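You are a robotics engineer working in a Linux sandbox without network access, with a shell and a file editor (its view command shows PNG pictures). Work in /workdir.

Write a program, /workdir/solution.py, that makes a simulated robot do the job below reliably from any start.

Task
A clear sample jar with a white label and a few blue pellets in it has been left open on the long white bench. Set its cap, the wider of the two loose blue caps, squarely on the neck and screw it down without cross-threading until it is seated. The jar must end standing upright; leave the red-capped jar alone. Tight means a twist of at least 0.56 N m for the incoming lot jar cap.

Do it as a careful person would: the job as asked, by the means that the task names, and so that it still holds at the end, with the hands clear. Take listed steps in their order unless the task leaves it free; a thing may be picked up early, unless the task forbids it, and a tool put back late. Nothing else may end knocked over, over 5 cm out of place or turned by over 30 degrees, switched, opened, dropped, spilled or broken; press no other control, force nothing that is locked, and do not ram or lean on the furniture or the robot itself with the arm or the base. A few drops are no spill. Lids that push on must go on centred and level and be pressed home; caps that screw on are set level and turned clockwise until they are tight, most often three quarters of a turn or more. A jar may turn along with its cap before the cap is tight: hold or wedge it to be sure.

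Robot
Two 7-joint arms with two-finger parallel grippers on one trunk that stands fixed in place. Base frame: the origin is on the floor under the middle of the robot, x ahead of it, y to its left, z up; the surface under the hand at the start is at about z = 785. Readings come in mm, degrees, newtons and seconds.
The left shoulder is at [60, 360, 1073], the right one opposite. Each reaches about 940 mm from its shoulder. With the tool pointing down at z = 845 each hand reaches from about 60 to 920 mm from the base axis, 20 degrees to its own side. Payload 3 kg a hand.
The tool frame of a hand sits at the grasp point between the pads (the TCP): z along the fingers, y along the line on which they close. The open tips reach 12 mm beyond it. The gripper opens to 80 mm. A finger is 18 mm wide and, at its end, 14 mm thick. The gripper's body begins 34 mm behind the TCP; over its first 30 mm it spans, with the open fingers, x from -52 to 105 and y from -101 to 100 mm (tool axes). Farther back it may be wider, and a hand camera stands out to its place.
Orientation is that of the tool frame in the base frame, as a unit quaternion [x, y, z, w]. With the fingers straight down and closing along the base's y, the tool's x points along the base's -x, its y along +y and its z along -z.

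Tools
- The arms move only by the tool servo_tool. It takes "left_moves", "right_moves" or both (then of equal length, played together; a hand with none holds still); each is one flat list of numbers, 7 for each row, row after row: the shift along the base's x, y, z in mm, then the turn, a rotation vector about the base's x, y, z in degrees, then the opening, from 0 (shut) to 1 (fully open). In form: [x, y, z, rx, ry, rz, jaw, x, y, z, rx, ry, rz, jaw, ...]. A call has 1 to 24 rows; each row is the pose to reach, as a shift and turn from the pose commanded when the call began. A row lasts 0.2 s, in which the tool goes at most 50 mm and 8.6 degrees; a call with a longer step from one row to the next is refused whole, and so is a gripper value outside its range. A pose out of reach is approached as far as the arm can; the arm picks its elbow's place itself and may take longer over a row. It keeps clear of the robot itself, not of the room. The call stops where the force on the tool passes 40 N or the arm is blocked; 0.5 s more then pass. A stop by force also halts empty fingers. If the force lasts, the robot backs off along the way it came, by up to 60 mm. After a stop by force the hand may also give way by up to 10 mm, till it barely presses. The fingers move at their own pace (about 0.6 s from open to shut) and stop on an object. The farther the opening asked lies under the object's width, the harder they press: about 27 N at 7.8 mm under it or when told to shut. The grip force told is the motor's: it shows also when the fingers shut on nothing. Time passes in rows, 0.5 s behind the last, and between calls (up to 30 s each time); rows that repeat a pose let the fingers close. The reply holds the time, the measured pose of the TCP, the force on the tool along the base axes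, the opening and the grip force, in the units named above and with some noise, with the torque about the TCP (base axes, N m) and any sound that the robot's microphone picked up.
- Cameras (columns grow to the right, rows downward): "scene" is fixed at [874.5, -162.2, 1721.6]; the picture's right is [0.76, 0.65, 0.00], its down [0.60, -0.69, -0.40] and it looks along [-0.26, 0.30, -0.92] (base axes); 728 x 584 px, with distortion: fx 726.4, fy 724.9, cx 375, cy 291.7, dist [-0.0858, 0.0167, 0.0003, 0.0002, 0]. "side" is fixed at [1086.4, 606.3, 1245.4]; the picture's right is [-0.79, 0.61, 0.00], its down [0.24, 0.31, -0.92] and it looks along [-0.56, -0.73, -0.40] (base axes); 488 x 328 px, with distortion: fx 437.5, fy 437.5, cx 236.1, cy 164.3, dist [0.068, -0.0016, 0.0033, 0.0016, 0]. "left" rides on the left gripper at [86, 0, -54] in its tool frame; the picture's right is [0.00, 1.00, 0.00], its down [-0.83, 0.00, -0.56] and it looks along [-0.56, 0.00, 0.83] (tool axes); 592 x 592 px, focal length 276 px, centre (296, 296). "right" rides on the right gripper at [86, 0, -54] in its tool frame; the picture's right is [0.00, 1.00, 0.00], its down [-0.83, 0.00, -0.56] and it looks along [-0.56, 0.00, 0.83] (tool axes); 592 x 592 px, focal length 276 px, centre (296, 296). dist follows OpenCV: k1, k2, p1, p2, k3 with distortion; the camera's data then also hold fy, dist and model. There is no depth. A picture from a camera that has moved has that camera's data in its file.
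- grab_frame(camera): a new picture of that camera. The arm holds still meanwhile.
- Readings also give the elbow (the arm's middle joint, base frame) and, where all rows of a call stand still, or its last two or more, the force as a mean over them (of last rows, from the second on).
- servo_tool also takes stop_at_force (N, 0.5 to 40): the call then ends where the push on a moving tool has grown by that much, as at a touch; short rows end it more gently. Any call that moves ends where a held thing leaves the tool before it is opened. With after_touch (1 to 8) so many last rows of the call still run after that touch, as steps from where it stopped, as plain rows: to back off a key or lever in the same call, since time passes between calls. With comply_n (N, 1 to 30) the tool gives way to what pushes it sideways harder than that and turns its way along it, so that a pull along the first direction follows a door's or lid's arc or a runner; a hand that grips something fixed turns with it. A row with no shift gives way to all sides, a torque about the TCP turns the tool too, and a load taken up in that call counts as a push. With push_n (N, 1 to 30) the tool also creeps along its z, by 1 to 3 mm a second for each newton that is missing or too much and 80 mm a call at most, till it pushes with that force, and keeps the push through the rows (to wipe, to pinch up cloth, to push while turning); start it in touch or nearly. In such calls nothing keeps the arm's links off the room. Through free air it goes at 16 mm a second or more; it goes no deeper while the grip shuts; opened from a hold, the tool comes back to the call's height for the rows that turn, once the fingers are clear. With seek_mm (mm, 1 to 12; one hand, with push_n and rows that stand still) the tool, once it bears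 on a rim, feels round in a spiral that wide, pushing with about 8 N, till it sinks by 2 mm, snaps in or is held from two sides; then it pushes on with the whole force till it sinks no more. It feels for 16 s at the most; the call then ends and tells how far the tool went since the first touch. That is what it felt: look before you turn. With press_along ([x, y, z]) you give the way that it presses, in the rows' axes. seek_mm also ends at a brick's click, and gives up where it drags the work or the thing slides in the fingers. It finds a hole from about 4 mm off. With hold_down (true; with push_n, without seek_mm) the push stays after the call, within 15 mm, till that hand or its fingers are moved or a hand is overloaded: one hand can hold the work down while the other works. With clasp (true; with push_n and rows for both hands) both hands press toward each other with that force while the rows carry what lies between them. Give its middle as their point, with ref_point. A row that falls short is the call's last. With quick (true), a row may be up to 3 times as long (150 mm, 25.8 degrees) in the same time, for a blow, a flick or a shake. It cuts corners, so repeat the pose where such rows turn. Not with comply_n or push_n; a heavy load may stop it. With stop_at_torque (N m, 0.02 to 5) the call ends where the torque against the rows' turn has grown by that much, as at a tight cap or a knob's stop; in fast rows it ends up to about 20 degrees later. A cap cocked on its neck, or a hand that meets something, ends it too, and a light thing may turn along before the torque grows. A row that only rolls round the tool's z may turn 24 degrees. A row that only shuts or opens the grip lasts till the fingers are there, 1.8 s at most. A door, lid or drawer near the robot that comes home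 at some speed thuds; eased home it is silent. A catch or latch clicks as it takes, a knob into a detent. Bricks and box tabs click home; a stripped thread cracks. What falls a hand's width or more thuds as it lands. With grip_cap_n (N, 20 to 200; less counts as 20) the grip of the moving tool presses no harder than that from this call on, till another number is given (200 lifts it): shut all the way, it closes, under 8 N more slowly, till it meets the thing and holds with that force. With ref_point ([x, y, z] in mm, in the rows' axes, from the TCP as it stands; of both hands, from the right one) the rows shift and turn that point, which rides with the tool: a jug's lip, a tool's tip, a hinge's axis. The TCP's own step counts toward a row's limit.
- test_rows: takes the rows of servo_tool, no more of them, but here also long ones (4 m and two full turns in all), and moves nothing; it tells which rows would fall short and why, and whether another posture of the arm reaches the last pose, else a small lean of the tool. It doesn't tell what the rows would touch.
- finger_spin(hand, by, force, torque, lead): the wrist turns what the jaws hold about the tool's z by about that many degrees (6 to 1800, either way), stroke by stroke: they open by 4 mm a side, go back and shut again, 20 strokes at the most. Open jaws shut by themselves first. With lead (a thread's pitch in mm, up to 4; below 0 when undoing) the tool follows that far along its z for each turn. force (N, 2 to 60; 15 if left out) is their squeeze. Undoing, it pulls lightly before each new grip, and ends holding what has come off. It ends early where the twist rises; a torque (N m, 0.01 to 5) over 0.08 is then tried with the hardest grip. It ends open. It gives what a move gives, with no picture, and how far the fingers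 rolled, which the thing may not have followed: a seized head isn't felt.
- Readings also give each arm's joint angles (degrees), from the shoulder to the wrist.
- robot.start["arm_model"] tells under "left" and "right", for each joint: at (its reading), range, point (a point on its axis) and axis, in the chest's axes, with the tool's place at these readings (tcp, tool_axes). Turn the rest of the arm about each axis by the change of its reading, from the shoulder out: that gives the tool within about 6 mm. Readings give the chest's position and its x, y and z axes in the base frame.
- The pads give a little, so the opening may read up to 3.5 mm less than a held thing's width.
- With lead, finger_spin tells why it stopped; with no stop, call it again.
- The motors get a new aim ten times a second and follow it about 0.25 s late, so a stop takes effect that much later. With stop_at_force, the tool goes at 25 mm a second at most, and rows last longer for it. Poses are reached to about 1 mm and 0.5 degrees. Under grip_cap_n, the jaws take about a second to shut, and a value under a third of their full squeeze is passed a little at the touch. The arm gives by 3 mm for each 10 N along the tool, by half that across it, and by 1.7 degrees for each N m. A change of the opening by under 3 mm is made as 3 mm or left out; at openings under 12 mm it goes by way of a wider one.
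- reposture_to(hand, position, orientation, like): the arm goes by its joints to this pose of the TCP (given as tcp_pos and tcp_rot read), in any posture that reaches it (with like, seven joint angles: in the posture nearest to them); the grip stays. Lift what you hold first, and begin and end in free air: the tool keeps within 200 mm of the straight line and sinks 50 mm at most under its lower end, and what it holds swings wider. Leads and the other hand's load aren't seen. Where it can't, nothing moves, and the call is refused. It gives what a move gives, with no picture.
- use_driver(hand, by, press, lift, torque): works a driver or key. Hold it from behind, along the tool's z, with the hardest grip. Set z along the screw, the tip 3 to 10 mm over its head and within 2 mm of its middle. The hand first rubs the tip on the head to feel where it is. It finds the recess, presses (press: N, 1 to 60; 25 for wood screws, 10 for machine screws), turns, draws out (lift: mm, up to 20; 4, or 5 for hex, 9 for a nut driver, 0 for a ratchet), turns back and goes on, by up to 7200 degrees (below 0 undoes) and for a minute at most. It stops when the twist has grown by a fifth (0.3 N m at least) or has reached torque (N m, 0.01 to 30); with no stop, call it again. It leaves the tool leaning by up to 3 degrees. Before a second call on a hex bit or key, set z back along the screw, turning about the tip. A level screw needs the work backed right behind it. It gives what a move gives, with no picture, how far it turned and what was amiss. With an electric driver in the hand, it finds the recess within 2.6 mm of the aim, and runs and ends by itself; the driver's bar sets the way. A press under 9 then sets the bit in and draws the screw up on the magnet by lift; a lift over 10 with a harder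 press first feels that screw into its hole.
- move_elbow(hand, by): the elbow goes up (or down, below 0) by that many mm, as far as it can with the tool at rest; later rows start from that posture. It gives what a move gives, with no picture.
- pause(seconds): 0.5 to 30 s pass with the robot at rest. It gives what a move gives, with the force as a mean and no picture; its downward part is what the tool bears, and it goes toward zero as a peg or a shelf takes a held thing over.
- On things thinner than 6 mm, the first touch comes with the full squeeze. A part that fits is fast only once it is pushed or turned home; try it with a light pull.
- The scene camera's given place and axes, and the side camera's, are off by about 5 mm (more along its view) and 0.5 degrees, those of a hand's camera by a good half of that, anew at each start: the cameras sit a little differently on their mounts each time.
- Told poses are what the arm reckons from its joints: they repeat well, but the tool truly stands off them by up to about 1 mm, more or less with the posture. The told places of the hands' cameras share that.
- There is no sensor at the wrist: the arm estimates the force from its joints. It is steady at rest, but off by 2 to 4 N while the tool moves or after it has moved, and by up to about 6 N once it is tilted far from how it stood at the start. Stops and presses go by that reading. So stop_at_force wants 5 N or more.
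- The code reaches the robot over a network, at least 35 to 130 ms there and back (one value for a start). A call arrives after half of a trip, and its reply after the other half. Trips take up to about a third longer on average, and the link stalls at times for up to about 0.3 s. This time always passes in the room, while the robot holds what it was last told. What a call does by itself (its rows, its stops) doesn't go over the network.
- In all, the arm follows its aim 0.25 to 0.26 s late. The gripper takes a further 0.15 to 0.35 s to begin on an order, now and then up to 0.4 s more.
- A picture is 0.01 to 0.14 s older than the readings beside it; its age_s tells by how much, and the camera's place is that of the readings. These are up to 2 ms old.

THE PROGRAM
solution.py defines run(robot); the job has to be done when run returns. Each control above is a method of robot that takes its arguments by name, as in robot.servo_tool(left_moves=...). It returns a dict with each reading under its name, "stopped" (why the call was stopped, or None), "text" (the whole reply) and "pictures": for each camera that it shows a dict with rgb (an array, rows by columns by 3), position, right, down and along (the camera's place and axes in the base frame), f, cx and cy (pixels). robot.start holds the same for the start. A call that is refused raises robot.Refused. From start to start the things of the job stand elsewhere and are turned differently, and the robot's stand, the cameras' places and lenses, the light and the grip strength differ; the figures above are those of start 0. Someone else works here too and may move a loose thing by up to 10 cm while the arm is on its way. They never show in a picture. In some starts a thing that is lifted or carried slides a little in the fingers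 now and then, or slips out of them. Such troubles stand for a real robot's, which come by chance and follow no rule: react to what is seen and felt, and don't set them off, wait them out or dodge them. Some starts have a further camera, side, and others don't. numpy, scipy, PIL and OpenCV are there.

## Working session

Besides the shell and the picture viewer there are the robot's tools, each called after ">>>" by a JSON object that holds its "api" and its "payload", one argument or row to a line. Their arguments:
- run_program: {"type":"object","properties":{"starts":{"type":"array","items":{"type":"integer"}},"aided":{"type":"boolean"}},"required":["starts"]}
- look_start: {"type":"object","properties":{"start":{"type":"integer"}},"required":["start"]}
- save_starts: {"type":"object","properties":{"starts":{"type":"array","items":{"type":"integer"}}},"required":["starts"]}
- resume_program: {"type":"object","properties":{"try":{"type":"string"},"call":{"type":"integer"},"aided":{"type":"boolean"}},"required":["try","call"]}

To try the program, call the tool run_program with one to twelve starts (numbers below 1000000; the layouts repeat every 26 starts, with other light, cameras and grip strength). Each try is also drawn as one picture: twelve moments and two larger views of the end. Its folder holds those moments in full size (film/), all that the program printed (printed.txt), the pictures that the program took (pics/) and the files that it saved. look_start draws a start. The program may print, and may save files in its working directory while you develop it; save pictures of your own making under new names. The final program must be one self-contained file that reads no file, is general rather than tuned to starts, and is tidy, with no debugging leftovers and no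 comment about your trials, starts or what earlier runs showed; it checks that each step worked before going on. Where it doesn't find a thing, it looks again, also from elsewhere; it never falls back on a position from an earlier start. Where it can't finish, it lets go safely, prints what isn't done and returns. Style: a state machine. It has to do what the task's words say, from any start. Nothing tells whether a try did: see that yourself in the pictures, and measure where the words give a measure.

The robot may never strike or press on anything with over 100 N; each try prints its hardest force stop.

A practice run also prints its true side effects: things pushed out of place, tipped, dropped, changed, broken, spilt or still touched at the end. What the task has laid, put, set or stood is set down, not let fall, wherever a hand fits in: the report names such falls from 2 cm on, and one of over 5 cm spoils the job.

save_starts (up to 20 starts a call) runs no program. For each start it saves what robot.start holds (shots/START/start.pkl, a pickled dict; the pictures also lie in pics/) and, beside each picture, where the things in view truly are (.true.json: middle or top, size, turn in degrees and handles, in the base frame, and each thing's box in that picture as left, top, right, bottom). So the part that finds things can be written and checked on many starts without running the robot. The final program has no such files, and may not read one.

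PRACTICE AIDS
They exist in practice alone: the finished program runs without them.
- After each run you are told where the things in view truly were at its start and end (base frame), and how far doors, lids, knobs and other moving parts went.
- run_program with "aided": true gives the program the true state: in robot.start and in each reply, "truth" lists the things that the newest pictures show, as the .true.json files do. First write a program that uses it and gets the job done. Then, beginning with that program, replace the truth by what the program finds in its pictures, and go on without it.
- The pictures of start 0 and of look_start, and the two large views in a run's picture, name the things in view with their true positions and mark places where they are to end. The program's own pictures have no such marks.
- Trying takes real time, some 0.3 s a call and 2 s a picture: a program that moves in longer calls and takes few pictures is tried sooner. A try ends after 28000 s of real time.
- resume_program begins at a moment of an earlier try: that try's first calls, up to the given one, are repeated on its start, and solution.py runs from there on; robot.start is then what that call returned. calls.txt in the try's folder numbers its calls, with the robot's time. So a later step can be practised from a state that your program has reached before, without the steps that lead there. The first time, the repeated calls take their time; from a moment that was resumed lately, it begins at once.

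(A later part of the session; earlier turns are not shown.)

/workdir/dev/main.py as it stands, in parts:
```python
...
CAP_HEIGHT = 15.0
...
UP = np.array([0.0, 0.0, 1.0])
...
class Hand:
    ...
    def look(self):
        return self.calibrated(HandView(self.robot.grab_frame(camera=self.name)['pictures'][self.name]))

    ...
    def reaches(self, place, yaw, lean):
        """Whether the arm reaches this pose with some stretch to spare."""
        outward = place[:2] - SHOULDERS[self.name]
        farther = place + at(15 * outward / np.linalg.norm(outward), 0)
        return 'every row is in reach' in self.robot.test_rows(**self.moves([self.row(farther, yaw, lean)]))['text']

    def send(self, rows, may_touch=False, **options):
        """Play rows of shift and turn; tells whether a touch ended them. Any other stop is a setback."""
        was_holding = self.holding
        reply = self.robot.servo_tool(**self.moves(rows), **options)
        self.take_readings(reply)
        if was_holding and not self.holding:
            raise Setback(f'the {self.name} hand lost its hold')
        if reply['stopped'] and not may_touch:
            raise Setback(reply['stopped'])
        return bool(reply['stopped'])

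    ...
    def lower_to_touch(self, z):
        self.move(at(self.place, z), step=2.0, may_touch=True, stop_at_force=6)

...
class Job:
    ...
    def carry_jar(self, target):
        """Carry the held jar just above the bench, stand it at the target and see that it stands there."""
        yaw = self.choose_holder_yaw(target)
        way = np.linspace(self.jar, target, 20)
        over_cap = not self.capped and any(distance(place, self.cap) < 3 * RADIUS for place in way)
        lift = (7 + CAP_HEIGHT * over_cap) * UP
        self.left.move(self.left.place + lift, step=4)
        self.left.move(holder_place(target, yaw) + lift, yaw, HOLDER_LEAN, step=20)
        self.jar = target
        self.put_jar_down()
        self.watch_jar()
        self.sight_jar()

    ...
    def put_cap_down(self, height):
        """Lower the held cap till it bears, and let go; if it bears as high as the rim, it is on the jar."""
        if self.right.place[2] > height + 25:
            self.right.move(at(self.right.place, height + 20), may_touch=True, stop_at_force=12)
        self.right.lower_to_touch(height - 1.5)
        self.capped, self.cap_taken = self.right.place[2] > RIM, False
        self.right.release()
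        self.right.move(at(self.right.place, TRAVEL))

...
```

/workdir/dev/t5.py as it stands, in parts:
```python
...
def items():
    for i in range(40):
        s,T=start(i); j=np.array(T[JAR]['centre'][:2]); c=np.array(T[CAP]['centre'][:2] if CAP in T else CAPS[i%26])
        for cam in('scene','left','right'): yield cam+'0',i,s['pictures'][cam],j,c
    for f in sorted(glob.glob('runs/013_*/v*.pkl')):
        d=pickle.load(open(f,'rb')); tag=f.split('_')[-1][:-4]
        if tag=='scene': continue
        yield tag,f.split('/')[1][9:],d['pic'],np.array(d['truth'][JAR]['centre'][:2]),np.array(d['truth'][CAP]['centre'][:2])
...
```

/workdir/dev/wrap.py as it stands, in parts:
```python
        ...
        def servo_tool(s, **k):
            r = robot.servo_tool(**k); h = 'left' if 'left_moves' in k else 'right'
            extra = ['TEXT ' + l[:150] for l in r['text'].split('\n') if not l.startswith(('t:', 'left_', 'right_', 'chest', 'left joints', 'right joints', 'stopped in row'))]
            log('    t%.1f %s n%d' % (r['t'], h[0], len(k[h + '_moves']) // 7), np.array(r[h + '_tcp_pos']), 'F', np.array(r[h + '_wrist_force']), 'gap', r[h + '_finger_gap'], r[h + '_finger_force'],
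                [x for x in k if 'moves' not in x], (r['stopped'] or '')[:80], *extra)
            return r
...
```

View /workdir/runs/037_start1009/film.png

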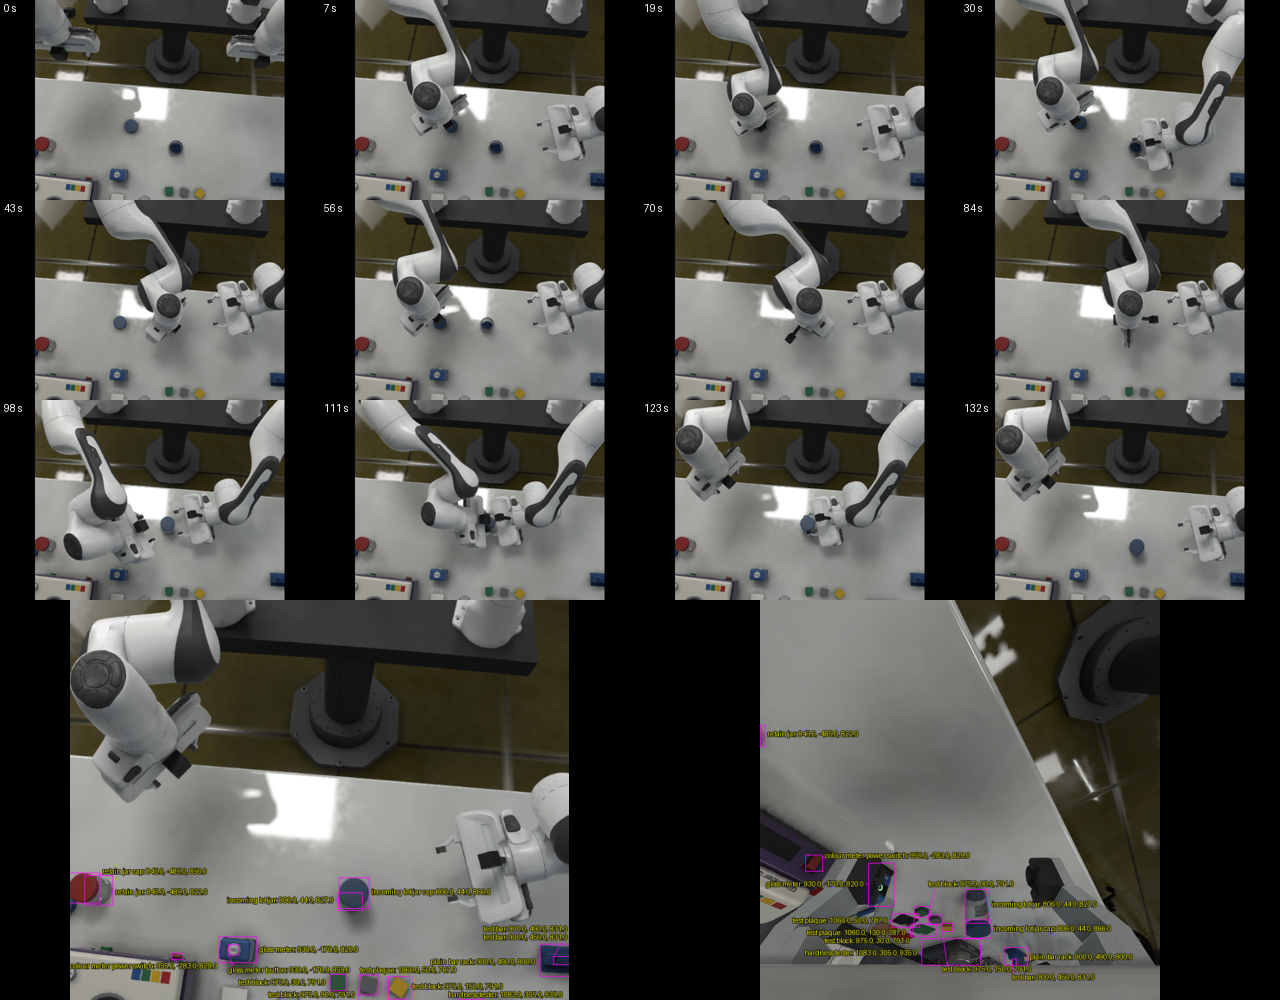

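```bash
cd /workdir && cat > dev/net.py <<'EOF'
import sys,glob,json,numpy as np
def carry(d):
    fs=sorted(glob.glob(d+'/pics/*_left.json'))
    yaw=lambda f:(lambda r:np.degrees(np.arctan2(-r[0],r[1])))(json.load(open(f))['right'])
    # last three left pictures before the inspection: two on taking the jar at the work place, one at home
    return yaw(fs[-3]),yaw(fs[-1])
data=eval(sys.argv[2])
for s,(j0,j1,c1) in data.items():
    w,h=carry(f'runs/{sys.argv[1]}_start{s}')
    print(s,'work yaw %.0f home yaw %.0f'%(w,h),'net %.0f'%((-90-(c1-(h-w))+(j1-j0))%360))
EOF
python dev/net.py 037 "{1000:(-30,-47,2),1001:(123,120,-1),1002:(-108,-120,-11),1003:(77,60,-6),1004:(79,57,-22),1005:(-170,-180,-12),1006:(-112,-120,-6),1007:(55,52,2),1008:(84,75,-3),1009:(-158,-164,-1),1010:(-50,-58,29),1011:(92,90,-1)}"
cat dev/main.py dev/wrap.py > solution.py; cut -d' ' -f1,2,4 runs/037_start1009/calls.txt | sed 's/servo_tool/s/;s/grab_frame/G/;s/test_rows/T/' | tr '\n' ';'
```

```text
1000 work yaw 105 home yaw 120 net 266
1001 work yaw 105 home yaw 105 net 268
1002 work yaw 105 home yaw 105 net 269
1003 work yaw 105 home yaw 105 net 259
1004 work yaw 105 home yaw 105 net 270
1005 work yaw 105 home yaw 105 net 272
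1006 work yaw 105 home yaw 105 net 268
1007 work yaw 105 home yaw 105 net 265
1008 work yaw 105 home yaw 105 net 264
1009 work yaw 105 home yaw 105 net 265
1010 work yaw 105 home yaw 135 net 263
1011 work yaw 105 home yaw 105 net 269
1 0.5 G;2 0.7 T;3 4.7 s;4 4.8 G;5 5.1 T;6 7.3 s;7 7.4 G;8 7.7 T;9 8.5 s;10 8.6 G;11 8.9 G;12 10.3 s;13 10.4 G;14 12.8 s;15 14.6 s;16 15.4 s;17 16.6 s;18 18.8 s;19 19.9 s;20 21.3 s;21 21.4 G;22 21.7 T;23 22.8 s;24 22.9 G;25 24.1 s;26 24.2 G;27 25.5 s;28 26.9 s;29 28.7 s;30 28.8 T;31 29.8 s;32 31.6 s;33 32.9 s;34 34.1 s;35 35.5 s;36 35.6 T;37 36.8 s;38 36.9 G;39 38.9 s;40 39.0 G;41 40.1 s;42 42.5 s;43 44.8 s;44 46.0 s;45 49.0 s;46 50.9 s;47 52.5 s;48 53.4 s;49 56.4 s;50 56.5 G;51 56.7 G;52 58.1 s;53 58.2 G;54 60.6 s;55 60.7 G;56 63.9 s;57 65.8 s;58 65.8 G;59 67.9 s;60 70.3 s;61 70.4 G;62 70.7 G;63 71.7 s;64 72.5 s;65 73.2 s;66 75.6 s;67 75.7 G;68 77.2 s;69 80.6 s;70 84.0 s;71 86.0 s;72 87.0 s;73 87.8 s;74 92.6 s;75 94.4 s;76 94.5 T;77 95.7 s;78 95.8 G;79 97.1 s;80 97.2 G;81 98.4 s;82 99.8 s;83 101.7 s;84 102.8 s;85 104.7 s;86 106.8 s;87 107.7 s;88 108.7 s;89 109.7 s;90 110.7 s;91 111.7 s;92 112.6 s;93 113.6 s;94 114.6 s;95 115.6 s;96 116.6 s;97 117.5 s;98 118.7 s;99 120.1 s;100 122.9 s;101 122.9 T;102 123.9 s;103 125.6 s;104 127.2 s;105 128.8 s;106 130.2 s;107 130.3 T;108 131.4 s;109 131.5 G;110 131.9 G;
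```

>>> {"api": "run_program", "payload": {
  "starts": [1009,1003],
  "aided": true
}}

```text
start 1009: the program ran to its end; ended at 141 s after 115 calls; force stops 1, the hardest at 40 N; side effects: none; picture: runs/038_start1009/film.png
truly, at the start (base frame, mm): incoming lot jar middle [808.0, 42.0, 827.0], turned -158.0 degrees; incoming lot jar cap middle [730.0, -150.0, 792.0], turned -90.0 degrees; retain jar cap middle [845.0, -485.0, 856.0], turned -90.0 degrees
truly, at the end (base frame, mm): incoming lot jar middle [806.0, 44.0, 827.0], turned -166.0 degrees; incoming lot jar cap middle [806.0, 44.0, 866.0], turned -4.0 degrees; test block middle [975.0, 150.0, 791.0], turned 60.0 degrees; test block middle [975.0, 90.0, 791.0], turned 78.0 degrees; test bar middle [900.0, 456.0, 831.0], turned -90.0 degrees; test block middle [975.0, 30.0, 791.0], turned 96.0 degrees; retain jar cap middle [845.0, -485.0, 856.0], turned -90.0 degrees; test bar middle [900.0, 490.0, 831.0], turned -90.0 degrees; test plaque middle [1060.0, 130.0, 787.0], turned -75.0 degrees; plain bar rack middle [900.0, 490.0, 800.0], turned -90.0 degrees; retain jar middle [845.0, -485.0, 822.0], turned -90.0 degrees; hardness tester middle [1083.0, 305.0, 935.0], turned -90.0 degrees; gloss meter button middle [930.0, -170.0, 859.0], slid to -0.0 (shut 0.0, open 4.0); test plaque middle [1060.0, 50.0, 787.0], turned -75.0 degrees; colour meter power switch middle [955.0, -283.0, 829.0], turned to -0.0 degrees (shut 0.0, open 24.0); gloss meter middle [930.0, -170.0, 820.0], turned -90.0 degrees
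truly, parts that move: hardness tester power switch turns from 0 (shut) to 24 (open) degrees: -0 at the start, -0 to -0 on the way, -0 at the end; hardness tester knob slides from 0 (shut) to 28 (open) mm: -0 at the start, -0 to -0 on the way, -0 at the end; gauge top drawer slides from 0 (shut) to 410 (open) mm: 0 at the start, 0 to 0 on the way, 0 at the end; gloss meter button slides from 0 (shut) to 4 (open) mm: -0 at the start, -0 to -0 on the way, -0 at the end; colour meter power switch turns from 0 (shut) to 24 (open) degrees: -0 at the start, -0 to -0 on the way, -0 at the end; colour meter start button slides from 0 (shut) to 4 (open) mm: -0 at the start, -0 to -0 on the way, -0 at the end; colour meter calibrate button slides from 0 (shut) to 4 (open) mm: -0 at the start, -0 to -0 on the way, -0 at the end
Done: the cap is tight and the jar stands upright in its place.

start 1003: the program ran to its end; ended at 155 s after 139 calls; force stops 0; side effects: none; picture: runs/038_start1003/film.png
truly, at the start (base frame, mm): incoming lot jar middle [819.0, 32.0, 827.0], turned 77.0 degrees; incoming lot jar cap middle [780.0, -150.0, 792.0], turned -90.0 degrees
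truly, at the end (base frame, mm): incoming lot jar middle [818.0, 32.0, 827.0], turned 69.0 degrees; incoming lot jar cap middle [818.0, 32.0, 866.0], turned -9.0 degrees; test block middle [1025.0, 150.0, 791.0], turned 60.0 degrees; test block middle [1025.0, 90.0, 791.0], turned 78.0 degrees; test bar middle [950.0, 456.0, 831.0], turned -90.0 degrees; test block middle [1025.0, 30.0, 791.0], turned 96.0 degrees; retain jar cap middle [895.0, -485.0, 856.0], turned -90.0 degrees; plain bar rack middle [950.0, 490.0, 800.0], turned -90.0 degrees; test plaque middle [1110.0, 130.0, 787.0], turned -75.0 degrees; retain jar middle [895.0, -485.0, 822.0], turned -90.0 degrees; hardness tester middle [1133.0, 305.0, 935.0], turned -90.0 degrees; gauge top drawer middle [807.0, -80.0, 666.0], slid to 0.0 (shut 0.0, open 410.0); test plaque middle [1110.0, 50.0, 787.0], turned -75.0 degrees; gloss meter button middle [980.0, -170.0, 859.0], slid to -0.0 (shut 0.0, open 4.0); sample cup middle [1070.0, -60.0, 821.0], turned -90.0 degrees; colour meter power switch middle [1005.0, -283.0, 829.0], turned to -0.0 degrees (shut 0.0, open 24.0)
truly, parts that move: hardness tester power switch turns from 0 (shut) to 24 (open) degrees: -0 at the start, -0 to -0 on the way, -0 at the end; hardness tester knob slides from 0 (shut) to 28 (open) mm: -0 at the start, -0 to -0 on the way, -0 at the end; gauge top drawer slides from 0 (shut) to 410 (open) mm: 0 at the start, 0 to 0 on the way, 0 at the end; gloss meter button slides from 0 (shut) to 4 (open) mm: -0 at the start, -0 to -0 on the way, -0 at the end; colour meter power switch turns from 0 (shut) to 24 (open) degrees: -0 at the start, -0 to -0 on the way, -0 at the end; colour meter start button slides from 0 (shut) to 4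 (open) mm: -0 at the start, -0 to -0 on the way, -0 at the end; colour meter calibrate button slides from 0 (shut) to 4 (open) mm: -0 at the start, -0 to -0 on the way, -0 at the end
INSPECT: the cap does not look seated
Done: the cap is tight and the jar stands upright in its place.
```

```bash
cd /workdir && python dev/sum.py 038; grep -n "stopped\|TEXT\|^==" runs/038_start1009/log.txt | cut -c1-260; echo; awk '/^== return_jar/{p=1} p' runs/038_start1003/log.txt | cut -c1-170
```

```text
038_start1003  grip 27.2 sets 1 rel 266 lvl 858.2 | 6 7 14 52 71 84 70 61 35 74 | 80 103 101 [ 94 107 102] inspect:'the cap does not look seated')
038_start1009  grip 28.4 sets 1 rel 266 lvl 857.0 | 4 2 13 34 64 65 69 76 80 94 | 96 101 [ 88 105 110] park_cap: stops so far: 1, the hardest at 40 N park_cap: stops so far: 1, the hardest at 40 N fetch_jar: stops so far: 1, the hardest at 40 N fetch_jar: stops so far: 1, the hardest at 40 N fetch_jar: stops so far: 1, the hardest at 40 N fetch_jar: stops so far: 1, the hardest at 40 N fetch_jar: stops so far: 1, the hardest at 40 N fetch_jar: stops so far: 1, the hardest at 40 N fetch_jar: stops so far: 1, the hardest at 40 N fetch_jar: stops so far: 1, the hardest at 40 N fetch_jar: stops so far: 1, the hardest at 40 N fetch_jar: stops so far: 1, the hardest at 40 N fetch_jar: stops so far: 1, the hardest at 40 N centre_jar: stops so far: 1, the hardest at 40 N centre_jar: stops so far: 1, the hardest at 40 N centre_jar: stops so far: 1, the hardest at 40 N centre_jar: stops so far: 1, the hardest at 40 N centre_jar: stops so far: 1, the hardest at 40 N centre_jar: stops so far: 1, the hardest at 40 N centre_jar: stops so far: 1, the hardest at 40 N centre_jar: stops so far: 1, the hardest at 40 N centre_jar: stops so far: 1, the hardest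 at 40 N pick_cap: stops so far: 1, the hardest at 40 N pick_cap: stops so far: 1, the hardest at 40 N pick_cap: stops so far: 1, the hardest at 40 N pick_cap: stops so far: 1, the hardest at 40 N pick_cap: stops so far: 1, the hardest at 40 N set_cap: stops so far: 1, the hardest at 40 N set_cap: stops so far: 1, the hardest at 40 N set_cap: stops so far: 1, the hardest at 40 N set_cap: stops so far: 1, the hardest at 40 N set_cap: stops so far: 1, the hardest at 40 N set_cap: stops so far: 1, the hardest at 40 N run_down: stops so far: 1, the hardest at 40 N run_down: stops so far: 1, the hardest at 40 N run_down: stops so far: 1, the hardest at 40 N run_down: stops so far: 1, the hardest at 40 N run_down: stops so far: 1, the hardest at 40 N run_down: stops so far: 1, the hardest at 40 N tighten: stops so far: 1, the hardest at 40 N tighten: stops so far: 1, the hardest at 40 N tighten: stops so far: 1, the hardest at 40 N tighten: stops so far: 1, the hardest at 40 N tighten: stops so far: 1, the hardest at 40 N tighten: stops so far: 1, the hardest at 40 N tighten: stops so far: 1, the hardest at 40 N tighten: stops so far: 1, the hardest at 40 N tighten: stops so far: 1, the hardest at 40 N tighten: stops so far: 1, the hardest at 40 N tighten: stops so far: 1, the hardest at 40 N tighten: stops so far: 1, the hardest at 40 N tighten: stops so far: 1, the hardest at 40 N tighten: stops so far: 1, the hardest at 40 N tighten: stops so far: 1, the hardest at 40 N tighten: stops so far: 1, the hardest at 40 N tighten: stops so far: 1, the hardest at 40 N tighten: stops so far: 1, the hardest at 40 N tighten: stops so far: 1, the hardest at 40 N tighten: stops so far: 1, the hardest at 40 N tighten: stops so far: 1, the hardest at 40 N tighten: stops so far: 1, the hardest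 at 40 N tighten: stops so far: 1, the hardest at 40 N tighten: stops so far: 1, the hardest at 40 N tighten: stops so far: 1, the hardest at 40 N tighten: stops so far: 1, the hardest at 40 N tighten: stops so far: 1, the hardest at 40 N tighten: stops so far: 1, the hardest at 40 N tighten: stops so far: 1, the hardest at 40 N return_jar: stops so far: 1, the hardest at 40 N return_jar: stops so far: 1, the hardest at 40 N return_jar: stops so far: 1, the hardest at 40 N return_jar: stops so far: 1, the hardest at 40 N return_jar: stops so far: 1, the hardest at 40 N return_jar: stops so far: 1, the hardest at 40 N
1:== survey
9:== make_room
10:== park_cap
29:    t21.3 r n1 [ 720.3 -199.7  798.2] F [ 0.6 -0.3  0. ] gap 73.5 0.0 [] stopped in row 1 (right hand): the force on the tool passed its limit at 40 N (t TEXT stops so far: 1, the hardest at 40 N
30:    t22.7 r n4 [ 720.4 -199.8  924.9] F [ 1.2 -0.3  0.1] gap 79.6 0.1 []  TEXT stops so far: 1, the hardest at 40 N
31:== fetch_jar
34:    t24.0 l n2 [775.3 157.9 867.8] F [-1.3  0.3  2.3] gap 80.0 0.1 []  TEXT stops so far: 1, the hardest at 40 N
37:    t25.5 l n2 [788.1 111.6 854.9] F [-0.4  0.8  0.9] gap 80.0 0.0 []  TEXT stops so far: 1, the hardest at 40 N
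40:    t26.7 l n2 [795.1  88.  847.4] F [-1.9  0.4  1.3] gap 80.0 0.1 []  TEXT stops so far: 1, the hardest at 40 N
41:    t28.1 l n4 [806.   44.8 836.1] F [0.3 0.9 1. ] gap 80.0 0.1 []  TEXT stops so far: 1, the hardest at 40 N
42:    t30.0 l n2 [806.1  44.9 836.4] F [-0.1  0.2  1.4] gap 54.9 26.7 []  TEXT stops so far: 1, the hardest at 40 N
43:    t31.1 l n2 [806.8  45.  843.1] F [ 0.2 -0.5 -0.9] gap 54.9 26.4 []  TEXT stops so far: 1, the hardest at 40 N
44:    t32.6 l n5 [719.4   5.2 843.4] F [-1.4 -0.1 -0.3] gap 54.9 27.1 []  TEXT stops so far: 1, the hardest at 40 N
45:    t34.2 l n5 [718.9   4.7 836.2] F [-0.9  0.5  3. ] gap 54.9 27.5 ['stop_at_force']  TEXT stops so far: 1, the hardest at 40 N
46:    t35.4 l n1 [719.1   4.7 834.4] F [ 0.1 -1.5 -0.5] gap 79.8 0.0 []  TEXT stops so far: 1, the hardest at 40 N
47:    t36.8 l n4 [701.3  70.2 852.6] F [ 0.  -0.4  0.8] gap 79.8 0.0 []  TEXT stops so far: 1, the hardest at 40 N
48:    t38.0 l n3 [674.4 167.1 927. ] F [-0.3 -0.8 -1.1] gap 79.8 0.0 []  TEXT stops so far: 1, the hardest at 40 N
51:== centre_jar
52:    t39.9 r n5 [720.3  -0.5 925. ] F [ 0.8 -0.4  0.1] gap 79.6 0.2 []  TEXT stops so far: 1, the hardest at 40 N
55:    t40.9 r n1 [719.7   1.2 891.2] F [ 3.7 -0.4  1.2] gap 79.6 0.1 []  TEXT stops so far: 1, the hardest at 40 N
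56:    t43.3 r n2 [720.   -0.9 843.8] F [ 0.5 -0.6  2.1] gap 79.6 0.0 ['stop_at_force']  TEXT stops so far: 1, the hardest at 40 N
57:    t45.6 r n2 [720.   -0.9 843.6] F [ 0.7 -0.7  2. ] gap 55.4 28.0 []  TEXT stops so far: 1, the hardest at 40 N
58:    t46.8 r n1 [720.   -0.8 843.6] F [ 0.5 -0.6  2.1] gap 80.0 0.0 []  TEXT stops so far: 1, the hardest at 40 N
59:    t49.8 r n12 [719.6   0.1 844.7] F [ 0.6 -0.1 -0.7] gap 80.0 0.0 ['stop_at_force']  TEXT stops so far: 1, the hardest at 40 N
60:    t51.7 r n2 [719.8  -0.2 844.8] F [ 0.4  0.1 -0.7] gap 55.4 28.0 []  TEXT stops so far: 1, the hardest at 40 N
61:    t53.2 r n1 [719.7  -0.2 844.8] F [ 0.4  0.2 -0.8] gap 80.0 0.0 []  TEXT stops so far: 1, the hardest at 40 N
63:    t54.4 r n2 [720.7  -0.4 925.6] F [ 1.3 -0.8  0.1] gap 80.0 0.1 []  TEXT stops so far: 1, the hardest at 40 N
64:== pick_cap
65:    t57.4 r n12 [ 719.4 -200.4  925.2] F [ 1.6  0.2 -0.9] gap 80.0 0.0 []  TEXT stops so far: 1, the hardest at 40 N
70:    t59.1 r n3 [ 720.6 -200.7  839.8] F [1.3 0.  0.5] gap 80.0 0.1 []  TEXT stops so far: 1, the hardest at 40 N
73:    t61.5 r n1 [ 720.3 -199.3  800. ] F [ 2.2 -0.1  1.3] gap 80.0 0.0 ['stop_at_force']  TEXT stops so far: 1, the hardest at 40 N
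75:    t64.8 r n12 [ 720.  -199.4  800.1] F [-0.1 -1.5  0. ] gap 80.0 0.0 []  TEXT stops so far: 1, the hardest at 40 N
76:    t66.9 r n2 [ 720.1 -199.7  799.9] F [-0.1 -1.4 -0.3] gap 54.9 28.3 []  TEXT stops so far: 1, the hardest at 40 N
79:== set_cap
80:    t69.0 r n5 [ 719.5 -199.7  898.8] F [ 0.5  0.3 -0.8] gap 54.9 28.0 []  TEXT stops so far: 1, the hardest at 40 N
81:    t71.2 r n8 [720.9  -0.3 898.6] F [0.9 0.1 1.2] gap 54.9 28.4 []  TEXT stops so far: 1, the hardest at 40 N
86:    t72.6 r n1 [721.   -0.2 895.4] F [1.6 0.4 0.8] gap 54.9 28.3 []  TEXT stops so far: 1, the hardest at 40 N
87:    t73.4 r n1 [720.4  -1.3 891.2] F [1.8 1.1 1.9] gap 54.9 28.0 []  TEXT stops so far: 1, the hardest at 40 N
88:    t74.2 r n1 [720.3  -0.9 887.5] F [ 2.1 -0.6  0.5] gap 54.9 27.7 []  TEXT stops so far: 1, the hardest at 40 N
89:    t76.6 r n8 [720.4  -1.  876.2] F [ 2.6 -0.2  2. ] gap 54.9 28.3 ['stop_at_force'] stopped in row 8 (right hand): the force on the tool changed by as much as was a TEXT stops so far: 1, the hardest at 40 N
92:== run_down
93:    t78.1 r n3 [720.8  -0.8 876.1] F [ 0.  -1.9 11.5] gap 54.9 28.1 ['push_n']  TEXT stops so far: 1, the hardest at 40 N
94:    t81.5 r n14 [721.6   0.2 874.9] F [ 0.6  0.9 14.3] gap 54.9 27.6 ['push_n']  TEXT stops so far: 1, the hardest at 40 N
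95:    t84.8 r n14 [721.8   0.1 873.5] F [-1.1 -2.5 14.8] gap 54.9 28.4 ['push_n']  TEXT stops so far: 1, the hardest at 40 N
96:    t86.4 r n1 [721.7   0.2 873.5] F [ 1.1 -0.8  0.3] gap 80.0 0.2 []  TEXT stops so far: 1, the hardest at 40 N
97:    t87.4 r n2 [720.4  -0.9 936.2] F [ 0.8 -0.2 -0.2] gap 80.0 0.0 []  TEXT stops so far: 1, the hardest at 40 N
98:    t88.2 r n1 [722.1   0.3 944.6] F [ 1.5 -1.  -0.4] gap 80.0 0.0 []  TEXT stops so far: 1, the hardest at 40 N
99:== tighten
100:    t93.2 r n21 [757.7 -56.9 964.4] F [ 0.5 -1.3  0.2] gap 80.0 0.0 []  TEXT stops so far: 1, the hardest at 40 N
101:    t95.1 r n6 [766.9 -72.  968.7] F [ 0.7  0.5 -1.3] gap 80.0 0.1 []  TEXT stops so far: 1, the hardest at 40 N
102:    t96.5 l n2 [689.9 115.8 868. ] F [-1.1  1.   0.8] gap 79.8 0.0 []  TEXT stops so far: 1, the hardest at 40 N
105:    t97.8 l n2 [702.9  70.2 854.8] F [0.1 0.  1.1] gap 79.8 0.1 []  TEXT stops so far: 1, the hardest at 40 N
108:    t99.1 l n2 [708.   45.5 847.2] F [-0.1  0.4  0.6] gap 79.8 0.0 []  TEXT stops so far: 1, the hardest at 40 N
109:    t100.5 l n4 [719.2   4.6 836.4] F [0.1 1.2 1.1] gap 79.8 0.1 []  TEXT stops so far: 1, the hardest at 40 N
110:    t102.3 l n2 [719.2   4.6 836.6] F [0.  0.9 1.1] gap 55.1 27.5 []  TEXT stops so far: 1, the hardest at 40 N
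111:    t103.5 r n3 [732.6 -18.3 893.5] F [ 1.8 -1.  -0.4] gap 80.0 0.0 []  TEXT stops so far: 1, the hardest at 40 N
112:    t105.3 r n1 [722.   -2.6 870.7] F [0.4 0.4 0.2] gap 80.0 0.1 ['stop_at_force']  TEXT stops so far: 1, the hardest at 40 N
114:    t107.2 r n2 [722.   -2.6 870.9] F [0.8 0.6 0.3] gap 55.0 28.1 []  TEXT stops so far: 1, the hardest at 40 N
115:    t108.1 r n2 [721.7  -2.8 870.8] F [1.9 0.2 0.4] gap 55.0 28.1 ['ref_point']  TEXT stops so far: 1, the hardest at 40 N
117:    t109.1 r n2 [721.5  -2.9 870.8] F [ 0.8 -0.2  0.7] gap 55.0 27.2 ['ref_point']  TEXT stops so far: 1, the hardest at 40 N
119:    t110.1 r n2 [721.1  -2.6 870.5] F [ 2.4  0.1 -0.2] gap 55.0 27.9 ['ref_point']  TEXT stops so far: 1, the hardest at 40 N
121:    t111.1 r n2 [721.   -3.2 870.5] F [ 1.9 -0.2 -0.1] gap 55.0 28.6 ['ref_point']  TEXT stops so far: 1, the hardest at 40 N
123:    t112.1 r n2 [720.5  -2.8 870.4] F [ 4.2 -2.   1. ] gap 55.0 28.2 ['ref_point']  TEXT stops so far: 1, the hardest at 40 N
125:    t113.1 r n2 [719.9  -2.8 870.4] F [ 4.7 -1.   0.2] gap 55.0 28.0 ['ref_point']  TEXT stops so far: 1, the hardest at 40 N
127:    t114.0 r n2 [719.8  -2.8 870.5] F [ 3.5  0.7 -0.1] gap 55.0 28.1 ['ref_point']  TEXT stops so far: 1, the hardest at 40 N
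129:    t115.0 r n2 [719.6  -2.8 870.6] F [3.4 0.9 0.4] gap 54.9 27.9 ['ref_point']  TEXT stops so far: 1, the hardest at 40 N
131:    t116.0 r n2 [719.6  -2.7 870.8] F [ 3.4 -1.3 -0.2] gap 54.9 27.7 ['ref_point']  TEXT stops so far: 1, the hardest at 40 N
133:    t117.0 r n2 [719.4  -2.8 871.4] F [ 3.6 -1.4  0.6] gap 54.9 27.6 ['ref_point']  TEXT stops so far: 1, the hardest at 40 N
135:    t118.2 r n1 [719.4  -2.5 871.6] F [ 1.2 -1.2  0.2] gap 79.8 0.1 []  TEXT stops so far: 1, the hardest at 40 N
136:    t120.0 r n6 [733.  -19.4 893.1] F [ 1.3 -0.9 -0.2] gap 79.8 0.0 []  TEXT stops so far: 1, the hardest at 40 N
137:    t121.8 r n1 [721.7  -1.8 870.5] F [ 1.4 -1.3  1.6] gap 79.8 0.1 ['stop_at_force']  TEXT stops so far: 1, the hardest at 40 N
139:    t123.7 r n2 [722.2  -2.  870.9] F [ 3.  -1.1  0.6] gap 55.1 28.2 []  TEXT stops so far: 1, the hardest at 40 N
140:    t124.6 r n2 [721.   -1.2 870.9] F [ 3.1 -0.8 -0.8] gap 55.1 28.3 ['ref_point']  TEXT stops so far: 1, the hardest at 40 N
142:    t125.7 r n2 [720.9  -1.5 870.9] F [ 1.9 -1.3 -0.6] gap 55.1 27.9 ['ref_point']  TEXT stops so far: 1, the hardest at 40 N
144:    t126.8 r n1 [721.5  -1.9 870.8] F [ 0.6 -1.  -1.5] gap 80.0 0.1 []  TEXT stops so far: 1, the hardest at 40 N
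145:    t128.2 r n4 [745.4 -59.6 944.8] F [ 0.4 -0.4 -1.7] gap 80.0 0.1 []  TEXT stops so far: 1, the hardest at 40 N
146:    t130.8 r n9 [ 619.7 -301.1  994.9] F [ 1.5  0.4 -0.9] gap 80.0 0.1 []  TEXT stops so far: 1, the hardest at 40 N
147:== return_jar
148:    t132.0 l n2 [719.1   4.6 842.8] F [ 0.   0.4 -0.3] gap 55.1 27.7 []  TEXT stops so far: 1, the hardest at 40 N
149:    t133.6 l n5 [806.2  45.7 843.7] F [-0.5  0.1 -0.3] gap 55.1 28.1 []  TEXT stops so far: 1, the hardest at 40 N
150:    t135.6 l n5 [807.   45.5 837.8] F [-0.8 -0.4  0.8] gap 55.1 28.4 ['stop_at_force'] stopped in row 5 (left hand): the force on the tool changed by as much as was as TEXT stops so far: 1, the hardest at 40 N
151:    t136.8 l n1 [807.   45.5 837.6] F [-1.  -0.5  0.4] gap 80.0 0.1 []  TEXT stops so far: 1, the hardest at 40 N
152:    t138.1 l n4 [789.2 111.4 855.6] F [-1.2 -0.2 -0.8] gap 80.0 0.0 []  TEXT stops so far: 1, the hardest at 40 N
153:    t140.2 l n3 [762.8 207.5 926.6] F [-0.9 -0.2  1.7] gap 80.0 0.1 []  TEXT stops so far: 1, the hardest at 40 N
156:== inspect

== return_jar
    t130.6 l n2 [718.5   5.6 843.5] F [-0.1  0.2 -0.9] gap 53.8 22.5 [] 
    t132.3 l n6 [816.1  37.3 844. ] F [-1.4  0.3  2.2] gap 53.8 22.3 [] 
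    t133.5 l n5 [817.3  37.2 843.8] F [-1.6 -1.   1.3] gap 53.8 22.0 ['stop_at_force'] stopped in row 3 (left hand): the force on the tool changed by as much as was as
    t134.7 l n1 [817.3  37.2 843.7] F [-1.8 -0.9  0.9] gap 79.7 0.1 [] 
    t136.1 l n4 [799.4 102.6 861.7] F [-0.3 -0.3  0.1] gap 79.7 0.1 [] 
    t137.3 l n3 [772.9 199.6 926.1] F [-0.2  0.2  0.4] gap 79.7 0.1 [] 
  pic22 left JAR [810  31 827] y70 t0 CAP [810  31 866] y-9 t0
   > find_capped_jar [808.7  31.3]
== inspect
  pic23 left JAR [810  31 827] y70 t0 CAP [810  31 866] y-9 t0
   > cap_level None
!! Setback('the cap does not look seated')
== recover
    t138.6 r n1 [ 620.8 -300.3  995.2] F [-1.  -0.2 -0.2] gap 79.9 0.1 [] 
    t139.3 r n1 [ 619.6 -300.2  995.4] F [-0.3 -0.4  0. ] gap 79.9 0.1 [] 
== survey
  pic24 scene JAR [810  31 827] y70 t0 CAP [810  31 866] y-9 t0
   > find_capped_jar [806.2  24.8]
  pic25 left JAR [810  31 827] y70 t0 CAP [810  31 866] y-9 t0
   > find_capped_jar [808.7  31.3]
== return_jar
    t140.9 l n2 [777.7 148.7 868.9] F [-0.9 -0.4  1.7] gap 79.7 0.0 [] 
  pic26 left JAR [810  31 827] y70 t0 CAP [810  31 866] y-9 t0
   > find_capped_jar [808.7  31.3]
    t142.2 l n2 [789.6 100.9 853.8] F [-1.1  1.7  1. ] gap 79.7 0.0 [] 
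  pic27 left JAR [810  31 827] y70 t0 CAP [810  31 866] y-9 t0
   > find_capped_jar [808.6  30.9]
    t143.6 l n2 [795.8  77.4 846.7] F [-1.4  0.7  0.2] gap 79.7 0.1 [] 
    t144.9 l n4 [807.4  35.1 836.7] F [-1.6  1.   0.3] gap 79.7 0.0 [] 
    t146.8 l n2 [807.4  35.2 837. ] F [-1.8  1.1  0.8] gap 54.9 27.0 [] 
    t147.8 l n2 [807.8  35.2 843.3] F [-0.8  0.  -0.3] gap 54.9 26.8 [] 
    t148.6 l n1 [816.6  37.  844.2] F [-0.8 -0.4  0.8] gap 54.9 27.3 [] 
    t150.5 l n5 [817.1  37.  837. ] F [-0.8 -0.9  1.9] gap 54.9 27.3 ['stop_at_force'] stopped in row 5 (left hand): the force on the tool changed by as much as was as
    t151.6 l n1 [817.1  37.  837.1] F [-0.8 -0.9  1.6] gap 79.9 0.1 [] 
    t153.0 l n4 [799.3 101.3 854.3] F [ 0.4 -0.3 -0.2] gap 79.9 0.1 [] 
    t154.3 l n3 [772.9 201.5 926.8] F [-1.   0.2  0.8] gap 79.9 0.0 [] 
  pic28 left JAR [818  32 827] y69 t0 CAP [818  32 866] y-9 t0
   > find_capped_jar [818.   32.6]
== inspect
  pic29 left JAR [818  32 827] y69 t0 CAP [818  32 866] y-9 t0
   > cap_level 858.25
```

```bash
cd /workdir && sed -n 18,30p runs/038_start1009/log.txt | cut -c1-210; echo; awk '/^== tighten/{p=1} /^== return_jar/{p=0} p' runs/038_start1003/log.txt | grep " l n\|pic" | cut -c1-140; echo; grep -h "stop_at_force" runs/0{21,30}_*/log.txt | grep " l n" | sed 's/ \+/ /g;s/\[ /[/g' | awk '{print $6}' | tr -d ']' | sort -n | tr '\n' ' '
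```

```text
   > find_cap [ 729.7 -150.9]
  pic05 left JAR [808  42 827] y-158 t0 CAP [ 730 -150  792] y-90 t0
   > find_open_jar [806.5  41.4]
    t11.7 r n3 [ 730.  -150.4  839.9] F [ 1.3 -0.9  0.2] gap 80.0 0.1 [] 
  pic06 right JAR [808  42 827] y-158 t0 CAP [ 730 -150  792] y-90 t0
   > find_cap [ 730.5 -149.9]
    t14.2 r n1 [ 730.4 -150.1  799.8] F [1.7 0.4 0.2] gap 80.0 0.1 ['stop_at_force'] 
    t16.0 r n2 [ 730.3 -150.1  799.9] F [1.9 0.3 0.2] gap 54.9 27.7 [] 
    t16.8 r n1 [ 730.2 -150.2  812.1] F [ 0.1 -0.7 -2.2] gap 54.9 28.0 [] 
    t18.0 r n3 [ 720.2 -199.8  812.6] F [ 1.1  0.7 -1. ] gap 54.9 28.1 [] 
    t20.2 r n8 [ 720.5 -199.6  799.8] F [0.6 0.1 3.6] gap 54.9 28.3 ['stop_at_force'] 
    t21.3 r n1 [ 720.3 -199.7  798.2] F [ 0.6 -0.3  0. ] gap 73.5 0.0 [] stopped in row 1 (right hand): the force on the tool passed its limit at 40 N (t TEXT stops so far: 1, the hardest at 40 N
    t22.7 r n4 [ 720.4 -199.8  924.9] F [ 1.2 -0.3  0.1] gap 79.6 0.1 []  TEXT stops so far: 1, the hardest at 40 N

    t92.6 l n2 [690.1 116.1 867.1] F [-0.6  0.6  1.4] gap 79.9 0.0 [] 
  pic20 left JAR [720   2 827] y75 t0 CAP [720   2 866] y35 t0
    t94.0 l n2 [700.6  71.9 855.3] F [-1.1  0.8  1.3] gap 79.9 0.1 [] 
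  pic21 left JAR [720   2 827] y75 t0 CAP [720   2 866] y35 t0
    t95.3 l n2 [707.4  48.7 847. ] F [-0.6  0.7  1.6] gap 79.9 0.0 [] 
    t96.7 l n4 [718.5   6.1 837.6] F [-1.2  1.2  0.8] gap 79.9 0.1 [] 
    t98.5 l n2 [718.7   6.1 837.2] F [-1.6  0.5  1. ] gap 55.3 26.8 [] 

835.3 835.4 835.6 835.6 835.6 835.9 835.9 835.9 835.9 835.9 836. 836. 836. 836.1 836.1 836.2 836.3 836.3 836.3 836.4 836.4 836.4 836.4 836.5 836.5 836.6 836.6 836.6 836.6 836.7 836.7 836.7 836.7 836.7 836.8 836.8 836.9 837. 837. 837.1 837.2 837.7 838.1 838.3 838.4 840.7 843.2 843.6 844.2 
```

```bash
cd /workdir && sed -n 16,22p runs/038_start1009/calls.txt; cat > solution.py <<'EOF'
def run(robot):
    r = robot.pause(seconds=0.5); print(r['right_tcp_pos'], r['right_wrist_force'], r['right_ft_torque'], r['right_elbow'])
    r = robot.servo_tool(right_moves=[0, 0, 0, 0, 0, 0, 1.0]); print(r['stopped']); print(r['right_tcp_pos'], r['right_wrist_force'], r['right_finger_gap'])
EOF
python - <<'EOF'
import pickle,glob
for f in sorted(glob.glob('/workdir/runs/038_start1003/v2[0-3]*.pkl')):
    p=pickle.load(open(f,'rb')); print(f[-28:],p['now']['left_finger_gap'],p['now']['left_finger_force'])
EOF
grep -h -A1 "^== return_jar" runs/0{21,30,34,35,36}_*/log.txt | grep gap | sed 's/.*gap//' | awk '{print $1}' | sort -n | tr '\n' ' '
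```

```text
16 16.8 s servo_tool
17 18.0 s servo_tool
18 20.2 s servo_tool
19 21.3 s servo_tool
20 22.7 s servo_tool
21 22.8 s grab_frame
22 23.0 s test_rows
art1003/v20_tighten_left.pkl 79.9 0.0
art1003/v21_tighten_left.pkl 79.9 0.1
1003/v22_return_jar_left.pkl 79.7 0.1
art1003/v23_inspect_left.pkl 79.7 0.1
53.4 53.5 53.6 53.6 53.6 53.6 53.6 53.6 53.6 53.7 53.7 53.7 53.7 53.8 53.8 53.8 53.8 53.8 53.8 53.8 54.0 54.3 54.5 54.5 54.5 54.6 54.8 54.8 54.8 54.8 55.0 55.0 55.0 55.1 55.1 
```

>>> {"api": "resume_program", "payload": {
  "try": "038_start1009",
  "call": 18,
  "aided": true
}}

```text
start 1009: the program ran to its end; ended at 22 s after 2 calls; force stops 0; side effects: none; picture: runs/039_start1009/film.png
truly, at the start (base frame, mm): incoming lot jar middle [808.0, 42.0, 827.0], turned -158.0 degrees; incoming lot jar cap middle [730.0, -150.0, 792.0], turned -90.0 degrees; retain jar cap middle [845.0, -485.0, 856.0], turned -90.0 degrees
truly, at the end (base frame, mm): incoming lot jar middle [808.0, 42.0, 827.0], turned -158.0 degrees; incoming lot jar cap middle [720.0, -199.0, 792.0], turned -90.0 degrees; gauge top drawer middle [757.0, -80.0, 666.0], slid to 0.0 (shut 0.0, open 410.0); gloss meter middle [930.0, -170.0, 820.0], turned -90.0 degrees; gloss meter button middle [930.0, -170.0, 859.0], slid to -0.0 (shut 0.0, open 4.0); colour meter power switch middle [955.0, -283.0, 829.0], turned to -0.0 degrees (shut 0.0, open 24.0); test block middle [975.0, 150.0, 791.0], turned 60.0 degrees; test block middle [975.0, 90.0, 791.0], turned 78.0 degrees; hardness tester power switch middle [1030.0, 259.0, 974.0], turned to -0.0 degrees (shut 0.0, open 24.0); test bar middle [900.0, 456.0, 831.0], turned -90.0 degrees; gauge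 third drawer middle [755.0, -80.0, 522.0], slid to 0.0 (shut 0.0, open 410.0); test block middle [975.0, 30.0, 791.0], turned 96.0 degrees; white reference tile middle [1030.0, -170.0, 789.0], turned -90.0 degrees; hardness tester knob middle [1050.0, 320.0, 966.0], slid to -0.0 (shut 0.0, open 28.0); retain jar middle [845.0, -485.0, 822.0], turned -90.0 degrees; retain jar cap middle [845.0, -485.0, 856.0], turned -90.0 degrees
truly, parts that move: hardness tester power switch turns from 0 (shut) to 24 (open) degrees: -0 at the start, -0 to -0 on the way, -0 at the end; hardness tester knob slides from 0 (shut) to 28 (open) mm: -0 at the start, -0 to -0 on the way, -0 at the end; gauge top drawer slides from 0 (shut) to 410 (open) mm: 0 at the start, 0 to 0 on the way, 0 at the end; gloss meter button slides from 0 (shut) to 4 (open) mm: -0 at the start, -0 to -0 on the way, -0 at the end; colour meter power switch turns from 0 (shut) to 24 (open) degrees: -0 at the start, -0 to -0 on the way, -0 at the end; gauge third drawer slides from 0 (shut) to 410 (open) mm: 0 at the start, 0 to 0 on the way, 0 at the end
[720.5, -199.5, 799.6] [1.6, 0.6, 3.3] [0.04, 0.14, 0.22] [335.1, -314.0, 1241.9]
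None
[720.6, -199.3, 798.2] [1.5, 0.2, 3.1] 79.7
```

```bash
cd /workdir && cp dev/main.py dev/main_v4.py && python - <<'EOF'
s=open('dev/main.py').read()
for old,new in (("self.right.lower_to_touch(height - 1.5)","self.right.lower_to_touch(height - 0.3)"),
                ("lift = (7 + CAP_HEIGHT * over_cap) * UP","lift = (10 + CAP_HEIGHT * over_cap) * UP")):
    assert s.count(old)==1; s=s.replace(old,new)
open('dev/main.py','w').write(s)
EOF
cp dev/main.py solution.py && python -m py_compile solution.py && md5sum solution.py
```

```text
4f34bd24cb2571a0b720b2dc806f7749  solution.py
```

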